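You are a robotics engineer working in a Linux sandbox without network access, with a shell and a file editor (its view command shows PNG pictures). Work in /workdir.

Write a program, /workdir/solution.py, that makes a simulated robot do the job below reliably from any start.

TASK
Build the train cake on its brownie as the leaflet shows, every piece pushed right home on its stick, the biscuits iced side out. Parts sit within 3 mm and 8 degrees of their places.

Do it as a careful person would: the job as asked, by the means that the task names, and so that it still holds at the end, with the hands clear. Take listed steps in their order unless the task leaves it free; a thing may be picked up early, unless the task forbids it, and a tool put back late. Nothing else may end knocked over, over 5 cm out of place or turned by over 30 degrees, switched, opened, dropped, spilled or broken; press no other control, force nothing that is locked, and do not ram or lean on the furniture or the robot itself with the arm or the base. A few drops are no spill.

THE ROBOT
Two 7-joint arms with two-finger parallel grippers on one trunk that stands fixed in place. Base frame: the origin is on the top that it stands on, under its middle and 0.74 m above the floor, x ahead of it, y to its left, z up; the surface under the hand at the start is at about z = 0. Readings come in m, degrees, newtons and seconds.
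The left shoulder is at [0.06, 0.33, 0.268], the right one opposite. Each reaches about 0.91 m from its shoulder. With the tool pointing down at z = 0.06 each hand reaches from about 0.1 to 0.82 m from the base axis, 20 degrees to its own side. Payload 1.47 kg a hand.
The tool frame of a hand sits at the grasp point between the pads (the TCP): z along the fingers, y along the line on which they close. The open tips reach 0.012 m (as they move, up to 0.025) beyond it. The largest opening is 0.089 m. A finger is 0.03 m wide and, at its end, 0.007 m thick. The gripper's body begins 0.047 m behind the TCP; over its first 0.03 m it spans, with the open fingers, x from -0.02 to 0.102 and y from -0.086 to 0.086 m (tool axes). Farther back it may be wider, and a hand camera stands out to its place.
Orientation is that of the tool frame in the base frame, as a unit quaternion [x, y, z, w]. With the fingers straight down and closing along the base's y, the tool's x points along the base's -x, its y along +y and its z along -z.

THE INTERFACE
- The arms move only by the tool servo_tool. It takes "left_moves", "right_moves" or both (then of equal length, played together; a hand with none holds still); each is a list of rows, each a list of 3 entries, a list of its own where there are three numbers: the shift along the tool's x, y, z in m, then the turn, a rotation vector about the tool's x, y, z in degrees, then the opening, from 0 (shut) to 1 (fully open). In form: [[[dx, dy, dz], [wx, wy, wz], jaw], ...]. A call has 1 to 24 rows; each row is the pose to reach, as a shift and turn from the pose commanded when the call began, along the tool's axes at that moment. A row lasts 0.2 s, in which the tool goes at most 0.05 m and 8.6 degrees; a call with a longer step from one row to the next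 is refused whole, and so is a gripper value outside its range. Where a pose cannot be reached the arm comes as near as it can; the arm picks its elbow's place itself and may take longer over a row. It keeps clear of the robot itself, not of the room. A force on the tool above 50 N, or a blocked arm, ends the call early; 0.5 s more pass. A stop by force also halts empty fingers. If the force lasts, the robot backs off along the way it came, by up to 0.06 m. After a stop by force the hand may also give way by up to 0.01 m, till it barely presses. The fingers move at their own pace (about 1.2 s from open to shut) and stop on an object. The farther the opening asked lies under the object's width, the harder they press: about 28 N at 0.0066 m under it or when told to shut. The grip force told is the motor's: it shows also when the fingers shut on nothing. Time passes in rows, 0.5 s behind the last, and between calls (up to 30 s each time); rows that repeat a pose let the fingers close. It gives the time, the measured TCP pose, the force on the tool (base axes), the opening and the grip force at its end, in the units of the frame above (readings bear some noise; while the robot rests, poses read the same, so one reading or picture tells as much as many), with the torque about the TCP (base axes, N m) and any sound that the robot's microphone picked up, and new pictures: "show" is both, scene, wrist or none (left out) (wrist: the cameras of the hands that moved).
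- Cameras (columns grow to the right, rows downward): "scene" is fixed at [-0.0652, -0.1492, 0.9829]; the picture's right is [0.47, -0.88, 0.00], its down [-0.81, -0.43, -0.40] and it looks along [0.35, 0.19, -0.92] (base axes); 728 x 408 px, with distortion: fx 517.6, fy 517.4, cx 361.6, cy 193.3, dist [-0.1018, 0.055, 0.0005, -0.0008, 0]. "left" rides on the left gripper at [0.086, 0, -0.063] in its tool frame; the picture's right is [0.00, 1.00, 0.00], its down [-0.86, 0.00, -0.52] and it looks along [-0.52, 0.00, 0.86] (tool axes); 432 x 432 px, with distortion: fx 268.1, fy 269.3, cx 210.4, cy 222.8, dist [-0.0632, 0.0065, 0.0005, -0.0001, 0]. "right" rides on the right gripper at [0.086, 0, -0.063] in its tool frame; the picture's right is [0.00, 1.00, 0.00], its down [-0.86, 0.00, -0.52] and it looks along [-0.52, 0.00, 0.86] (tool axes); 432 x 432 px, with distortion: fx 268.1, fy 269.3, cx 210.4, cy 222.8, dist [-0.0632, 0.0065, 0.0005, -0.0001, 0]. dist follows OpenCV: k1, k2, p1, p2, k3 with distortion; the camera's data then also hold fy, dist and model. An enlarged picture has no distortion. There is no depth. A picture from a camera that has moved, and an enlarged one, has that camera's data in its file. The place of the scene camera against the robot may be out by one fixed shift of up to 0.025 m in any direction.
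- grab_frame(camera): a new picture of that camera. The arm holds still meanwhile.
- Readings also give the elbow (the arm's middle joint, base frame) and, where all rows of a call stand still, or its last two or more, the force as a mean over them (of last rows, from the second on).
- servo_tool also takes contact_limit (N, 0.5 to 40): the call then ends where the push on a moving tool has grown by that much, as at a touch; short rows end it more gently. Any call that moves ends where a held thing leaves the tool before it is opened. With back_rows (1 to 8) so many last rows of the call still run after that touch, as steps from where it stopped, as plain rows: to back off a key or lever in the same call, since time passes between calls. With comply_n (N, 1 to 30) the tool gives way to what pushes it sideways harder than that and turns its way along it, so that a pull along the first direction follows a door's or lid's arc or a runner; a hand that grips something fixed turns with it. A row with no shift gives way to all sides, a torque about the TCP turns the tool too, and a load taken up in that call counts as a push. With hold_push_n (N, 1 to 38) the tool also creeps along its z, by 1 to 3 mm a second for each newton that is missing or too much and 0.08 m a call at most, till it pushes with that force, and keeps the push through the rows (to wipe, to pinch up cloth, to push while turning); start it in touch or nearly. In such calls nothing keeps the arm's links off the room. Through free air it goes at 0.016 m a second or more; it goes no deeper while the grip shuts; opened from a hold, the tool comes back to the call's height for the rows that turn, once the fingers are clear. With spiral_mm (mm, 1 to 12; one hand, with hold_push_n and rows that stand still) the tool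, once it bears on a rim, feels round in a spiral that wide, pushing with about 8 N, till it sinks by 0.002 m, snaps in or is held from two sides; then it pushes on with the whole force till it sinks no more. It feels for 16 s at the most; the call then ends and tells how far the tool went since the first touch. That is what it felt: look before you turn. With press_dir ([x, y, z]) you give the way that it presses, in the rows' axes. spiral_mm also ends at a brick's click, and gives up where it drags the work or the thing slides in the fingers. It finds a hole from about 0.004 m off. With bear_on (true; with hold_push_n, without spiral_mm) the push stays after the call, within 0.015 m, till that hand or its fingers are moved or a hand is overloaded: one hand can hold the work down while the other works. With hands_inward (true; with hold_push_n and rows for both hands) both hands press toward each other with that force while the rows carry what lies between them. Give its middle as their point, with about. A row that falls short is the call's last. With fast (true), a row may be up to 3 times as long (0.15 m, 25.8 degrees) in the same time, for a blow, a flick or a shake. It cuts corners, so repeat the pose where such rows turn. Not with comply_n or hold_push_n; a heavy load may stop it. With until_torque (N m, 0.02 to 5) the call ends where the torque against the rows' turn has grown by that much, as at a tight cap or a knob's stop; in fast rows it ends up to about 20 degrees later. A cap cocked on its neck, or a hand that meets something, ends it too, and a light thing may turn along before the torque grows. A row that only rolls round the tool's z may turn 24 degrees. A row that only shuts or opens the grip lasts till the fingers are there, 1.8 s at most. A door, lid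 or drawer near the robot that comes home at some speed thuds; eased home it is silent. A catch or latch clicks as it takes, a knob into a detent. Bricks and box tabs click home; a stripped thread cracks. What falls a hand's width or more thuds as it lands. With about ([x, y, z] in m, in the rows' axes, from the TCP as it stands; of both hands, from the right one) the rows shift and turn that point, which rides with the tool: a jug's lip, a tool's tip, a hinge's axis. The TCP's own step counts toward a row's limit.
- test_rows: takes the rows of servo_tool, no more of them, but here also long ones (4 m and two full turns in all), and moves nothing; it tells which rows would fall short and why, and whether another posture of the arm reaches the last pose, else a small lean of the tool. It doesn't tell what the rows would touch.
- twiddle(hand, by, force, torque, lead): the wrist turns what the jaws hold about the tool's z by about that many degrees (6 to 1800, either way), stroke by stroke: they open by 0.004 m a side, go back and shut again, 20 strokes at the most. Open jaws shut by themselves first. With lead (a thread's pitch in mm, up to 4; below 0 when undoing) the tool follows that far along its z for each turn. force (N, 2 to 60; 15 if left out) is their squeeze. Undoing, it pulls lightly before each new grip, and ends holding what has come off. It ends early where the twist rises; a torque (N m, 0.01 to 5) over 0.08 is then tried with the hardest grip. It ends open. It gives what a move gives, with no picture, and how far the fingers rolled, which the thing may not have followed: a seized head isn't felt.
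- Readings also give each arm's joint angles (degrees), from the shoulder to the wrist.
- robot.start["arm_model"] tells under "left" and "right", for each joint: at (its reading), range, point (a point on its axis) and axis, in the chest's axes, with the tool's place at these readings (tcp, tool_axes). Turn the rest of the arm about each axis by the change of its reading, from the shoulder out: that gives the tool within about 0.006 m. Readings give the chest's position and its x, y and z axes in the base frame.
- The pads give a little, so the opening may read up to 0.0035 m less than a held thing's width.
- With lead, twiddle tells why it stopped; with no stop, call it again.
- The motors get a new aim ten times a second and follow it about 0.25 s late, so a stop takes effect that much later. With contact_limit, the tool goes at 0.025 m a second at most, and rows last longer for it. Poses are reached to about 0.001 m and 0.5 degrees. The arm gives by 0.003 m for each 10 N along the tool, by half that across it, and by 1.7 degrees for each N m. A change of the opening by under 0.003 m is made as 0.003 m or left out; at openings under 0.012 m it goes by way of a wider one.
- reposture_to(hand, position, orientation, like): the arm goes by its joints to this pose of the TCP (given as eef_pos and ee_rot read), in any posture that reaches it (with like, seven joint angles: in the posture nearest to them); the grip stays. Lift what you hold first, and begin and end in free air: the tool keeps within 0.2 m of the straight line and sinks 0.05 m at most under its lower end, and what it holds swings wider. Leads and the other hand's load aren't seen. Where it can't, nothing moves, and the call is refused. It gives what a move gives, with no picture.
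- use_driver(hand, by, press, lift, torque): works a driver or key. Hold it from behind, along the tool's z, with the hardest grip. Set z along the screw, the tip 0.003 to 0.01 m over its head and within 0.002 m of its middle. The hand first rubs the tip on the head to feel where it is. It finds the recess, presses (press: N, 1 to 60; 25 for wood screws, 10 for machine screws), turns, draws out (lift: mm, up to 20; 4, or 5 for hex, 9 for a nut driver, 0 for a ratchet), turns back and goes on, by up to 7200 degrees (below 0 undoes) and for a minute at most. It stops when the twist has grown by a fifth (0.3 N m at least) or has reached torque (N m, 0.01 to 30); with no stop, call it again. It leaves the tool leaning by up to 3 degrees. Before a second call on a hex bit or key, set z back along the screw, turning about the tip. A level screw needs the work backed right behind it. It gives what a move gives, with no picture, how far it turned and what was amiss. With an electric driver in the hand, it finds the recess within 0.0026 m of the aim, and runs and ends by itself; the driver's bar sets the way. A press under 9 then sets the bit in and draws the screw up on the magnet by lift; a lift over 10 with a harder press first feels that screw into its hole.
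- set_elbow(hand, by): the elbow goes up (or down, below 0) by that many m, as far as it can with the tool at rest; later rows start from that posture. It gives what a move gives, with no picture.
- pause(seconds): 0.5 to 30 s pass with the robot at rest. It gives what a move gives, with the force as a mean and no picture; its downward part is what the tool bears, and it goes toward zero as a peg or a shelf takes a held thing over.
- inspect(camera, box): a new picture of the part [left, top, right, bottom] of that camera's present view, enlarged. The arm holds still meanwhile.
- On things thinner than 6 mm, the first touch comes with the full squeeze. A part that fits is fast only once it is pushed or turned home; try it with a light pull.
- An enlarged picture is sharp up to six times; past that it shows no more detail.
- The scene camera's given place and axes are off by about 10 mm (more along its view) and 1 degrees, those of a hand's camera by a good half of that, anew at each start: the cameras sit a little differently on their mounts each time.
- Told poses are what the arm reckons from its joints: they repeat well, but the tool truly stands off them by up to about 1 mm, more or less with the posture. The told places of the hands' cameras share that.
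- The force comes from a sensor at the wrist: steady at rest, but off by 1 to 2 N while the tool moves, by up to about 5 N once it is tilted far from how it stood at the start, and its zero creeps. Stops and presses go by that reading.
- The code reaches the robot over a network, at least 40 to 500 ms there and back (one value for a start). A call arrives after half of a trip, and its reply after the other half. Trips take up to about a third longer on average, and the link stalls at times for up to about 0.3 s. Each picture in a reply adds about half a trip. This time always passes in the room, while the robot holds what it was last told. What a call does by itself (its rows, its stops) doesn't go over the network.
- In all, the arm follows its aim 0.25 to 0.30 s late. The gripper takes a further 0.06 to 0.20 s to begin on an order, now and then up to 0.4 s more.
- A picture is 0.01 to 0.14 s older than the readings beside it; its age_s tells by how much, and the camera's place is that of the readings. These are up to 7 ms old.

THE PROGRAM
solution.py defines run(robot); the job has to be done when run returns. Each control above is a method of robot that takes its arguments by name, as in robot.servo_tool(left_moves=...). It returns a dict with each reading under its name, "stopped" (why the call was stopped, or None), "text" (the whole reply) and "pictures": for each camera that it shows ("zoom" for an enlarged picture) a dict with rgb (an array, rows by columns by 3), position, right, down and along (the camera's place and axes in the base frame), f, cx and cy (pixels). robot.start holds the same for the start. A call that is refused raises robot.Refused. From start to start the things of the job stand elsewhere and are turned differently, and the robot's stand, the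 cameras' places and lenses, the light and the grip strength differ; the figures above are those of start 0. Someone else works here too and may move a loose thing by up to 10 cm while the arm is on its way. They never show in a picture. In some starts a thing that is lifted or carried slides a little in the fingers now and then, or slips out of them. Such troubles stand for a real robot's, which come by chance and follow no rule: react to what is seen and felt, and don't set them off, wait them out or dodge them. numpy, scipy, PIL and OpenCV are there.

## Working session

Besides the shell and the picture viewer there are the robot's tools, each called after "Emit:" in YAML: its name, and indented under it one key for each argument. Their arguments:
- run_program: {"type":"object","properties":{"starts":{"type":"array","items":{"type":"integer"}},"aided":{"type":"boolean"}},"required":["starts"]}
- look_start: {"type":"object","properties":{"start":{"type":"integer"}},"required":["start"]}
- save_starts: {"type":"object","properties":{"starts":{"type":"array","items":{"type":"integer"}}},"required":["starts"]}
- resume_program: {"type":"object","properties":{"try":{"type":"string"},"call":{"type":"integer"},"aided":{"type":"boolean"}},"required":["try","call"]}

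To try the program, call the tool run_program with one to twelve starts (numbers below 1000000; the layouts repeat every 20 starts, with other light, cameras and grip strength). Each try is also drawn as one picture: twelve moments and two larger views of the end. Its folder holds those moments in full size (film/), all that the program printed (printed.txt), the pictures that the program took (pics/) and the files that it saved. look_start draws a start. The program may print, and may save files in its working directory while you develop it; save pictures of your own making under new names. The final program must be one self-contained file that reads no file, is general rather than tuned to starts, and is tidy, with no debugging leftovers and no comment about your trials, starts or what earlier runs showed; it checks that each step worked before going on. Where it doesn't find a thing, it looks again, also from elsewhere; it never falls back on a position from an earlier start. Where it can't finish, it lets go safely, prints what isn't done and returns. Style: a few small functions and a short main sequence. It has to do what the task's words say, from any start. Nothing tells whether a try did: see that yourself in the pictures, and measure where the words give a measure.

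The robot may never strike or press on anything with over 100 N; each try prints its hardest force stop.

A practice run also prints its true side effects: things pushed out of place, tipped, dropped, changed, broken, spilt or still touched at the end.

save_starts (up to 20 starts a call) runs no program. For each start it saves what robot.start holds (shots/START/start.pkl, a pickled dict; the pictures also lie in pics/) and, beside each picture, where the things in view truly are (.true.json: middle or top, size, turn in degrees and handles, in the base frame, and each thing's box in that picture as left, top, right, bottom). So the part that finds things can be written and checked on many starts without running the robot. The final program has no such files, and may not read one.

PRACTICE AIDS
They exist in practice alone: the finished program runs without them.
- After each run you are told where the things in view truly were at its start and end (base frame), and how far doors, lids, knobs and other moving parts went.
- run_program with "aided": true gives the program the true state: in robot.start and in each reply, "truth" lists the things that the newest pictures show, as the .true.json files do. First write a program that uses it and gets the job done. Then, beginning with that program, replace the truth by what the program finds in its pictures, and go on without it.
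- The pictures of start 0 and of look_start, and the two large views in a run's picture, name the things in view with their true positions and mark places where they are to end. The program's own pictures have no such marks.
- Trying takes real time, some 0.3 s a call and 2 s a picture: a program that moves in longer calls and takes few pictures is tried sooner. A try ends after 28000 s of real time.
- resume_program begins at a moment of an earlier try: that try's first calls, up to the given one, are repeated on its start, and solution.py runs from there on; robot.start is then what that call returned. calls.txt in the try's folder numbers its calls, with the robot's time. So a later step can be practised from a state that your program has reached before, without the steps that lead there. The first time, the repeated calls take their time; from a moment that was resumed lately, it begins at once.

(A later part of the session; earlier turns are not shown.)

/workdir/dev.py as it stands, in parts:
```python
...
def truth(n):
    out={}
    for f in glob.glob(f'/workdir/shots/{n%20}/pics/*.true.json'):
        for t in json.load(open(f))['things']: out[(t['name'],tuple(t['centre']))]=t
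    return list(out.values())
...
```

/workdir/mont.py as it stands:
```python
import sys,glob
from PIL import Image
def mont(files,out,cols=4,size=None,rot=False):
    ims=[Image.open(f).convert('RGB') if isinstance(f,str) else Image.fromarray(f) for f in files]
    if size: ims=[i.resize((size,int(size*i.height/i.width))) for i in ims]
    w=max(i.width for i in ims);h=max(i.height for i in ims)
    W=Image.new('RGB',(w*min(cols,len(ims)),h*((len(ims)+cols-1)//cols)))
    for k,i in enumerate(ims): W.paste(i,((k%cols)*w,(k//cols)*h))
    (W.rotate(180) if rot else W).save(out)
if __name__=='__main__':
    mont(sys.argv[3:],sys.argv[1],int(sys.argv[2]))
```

View /workdir/v/m.jpg

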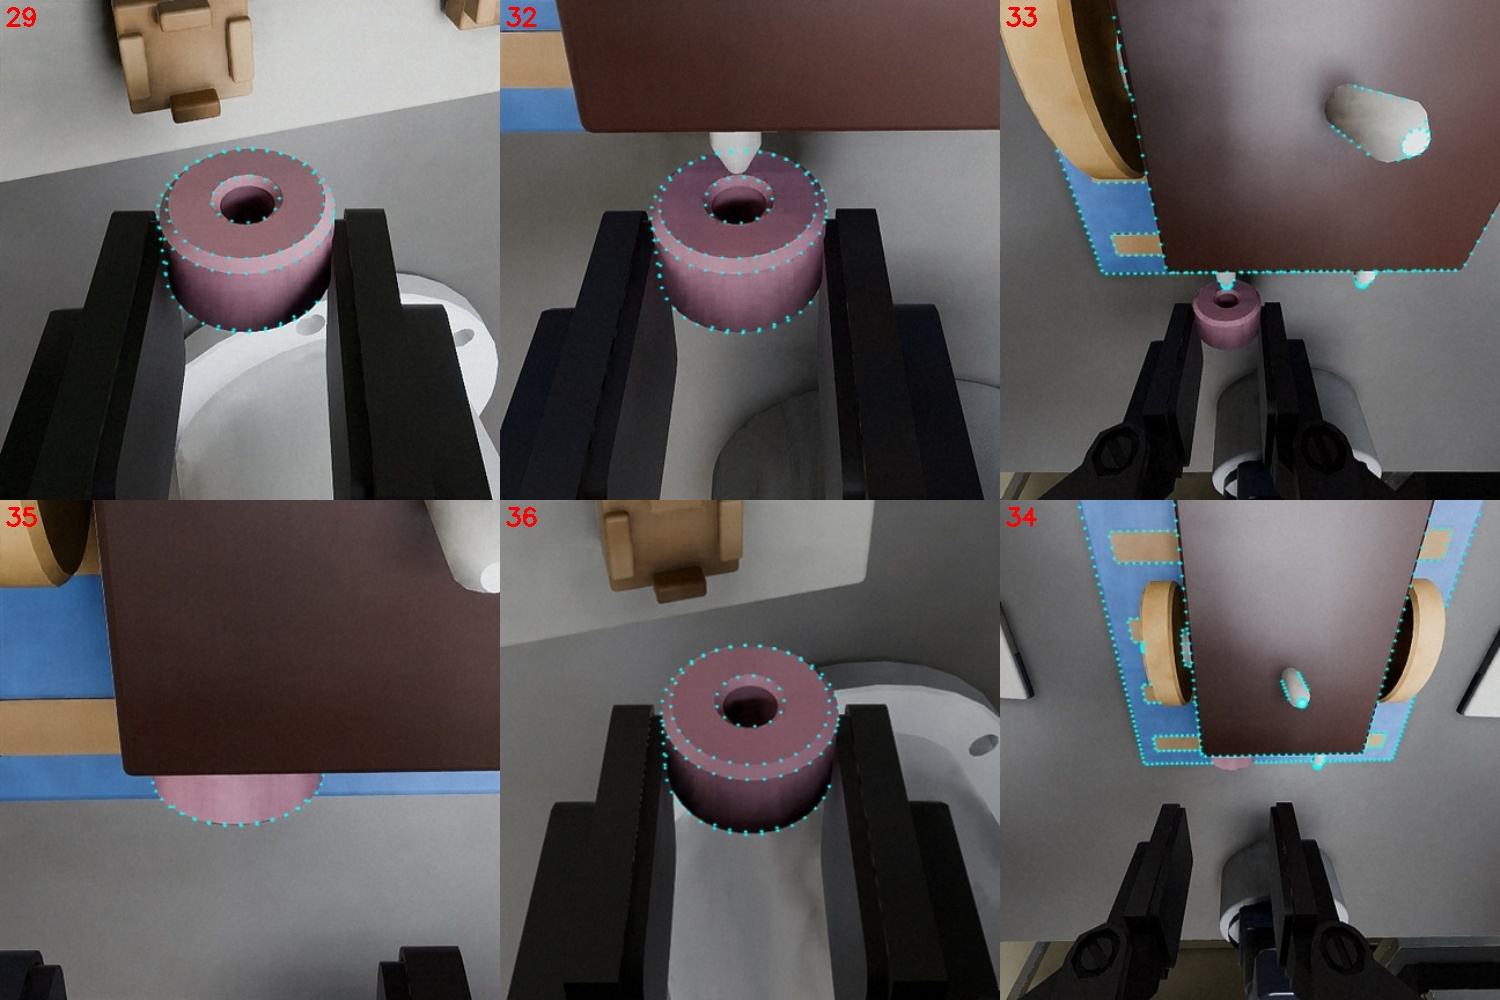

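```bash
cd /workdir && export OMP_NUM_THREADS=1 OPENBLAS_NUM_THREADS=1 && python mont.py v/m.jpg 2 shots/11/pics/*scene.png shots/15/pics/*scene.png shots/6/pics/*scene.png shots/8/pics/*scene.png shots/16/pics/*scene.png shots/7/pics/*scene.png; python - <<'E'
from dev import *
for n in (11,15,6,8,16):
    print(n,'; '.join('%s %s %d'%(t['name'][:9],np.round(np.array(t['centre'])*1e3).astype(int),t['yaw']) for t in truth(n) if 'ring' not in t['name'] and 'biscuit' not in t['name']))
E
awk '/plan/{for(i=1;i<=NF;i++) if($i=="plan" && $(i+2)>9) print L, $0} /LAYOUT/{L=$2}' v/t10.out | cut -c1-210
```

```text
11 brownie c [250  64  69] -91; swiss rol [282 255  33] -113; cake cab [272 -78  42] 74; chocolate [ 338 -173   19] 3; wafer fun [411 270  13] -95; gumdrop d [ 268 -174   28] -30; train cak [550  72 133] -90; second tr [ 272 -171   16] -87; first tra [275 315  16] -90
15 brownie c [255  93  69] -88; swiss rol [286 311  33] -88; cake cab [279 -53  42] 126; chocolate [ 382 -184   19] 24; wafer fun [280 379  19] 77; gumdrop d [ 272 -195   28] 82; train cak [535  93 133] -93; first tra [275 315  16] -90; second tr [ 287 -166   16] -86
6 brownie c [253  21  69] -88; swiss rol [382 185  33] -155; cake cab [ 285 -110   42] 162; chocolate [ 371 -232   19] 100; wafer fun [409 314  17] -123; gumdrop d [ 386 -112   28] -11; train cak [547  33 133] -90; second tr [ 275 -215   16] -90; first tra [280 257  16] -94
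8 brownie c [256 -84  69] -91; swiss rol [311  65  33] 85; cake cab [ 303 -229   42] -119; chocolate [ 347 -334   19] -4; wafer fun [294 213  19] 97; gumdrop d [ 351 -415   32] -94; train cak [534 -82 133] -91; second tr [ 282 -325   16] -94; first tra [260 165  16] -86
16 brownie c [271 -18  69] -86; swiss rol [367 144  33] -9; cake cab [ 351 -171   42] 79; chocolate [ 337 -283   19] -6; wafer fun [289 239  19] -115; gumdrop d [ 264 -196   28] -62; train cak [532 -41 133] -94; first tra [282 222  16] -85; second tr [ 272 -270   16] -96
8 rear left wheel    303 plan right 11.53 grasp 3.47 strain [4.0 1.5] crowd [0.9 1.7] checks 1450 <[189.4 -326.8 58.0] az -4 lean 30 to -94> <[303.4 -139.5 57.4] az 89 lean 30 to 179>
12 rear right wheel   464 plan right 12.75 grasp 3.47 strain [2.9 3.5] crowd [1.0 1.9] checks 1524 <[183.9 -338.5 58.0] az -1 lean 30 to -91> <[350.6 -37.2 57.4] az -102 lean 30 to -12>
13 rear right wheel   489 plan left 9.17 grasp 2.77 strain [2.8 1.8] crowd [0.0 1.8] checks 1144 <[175.8 264.9 56.9] az -3 lean 15 to -93> <[328.1 76.4 54.8] az -92 lean 30 to -2>
```

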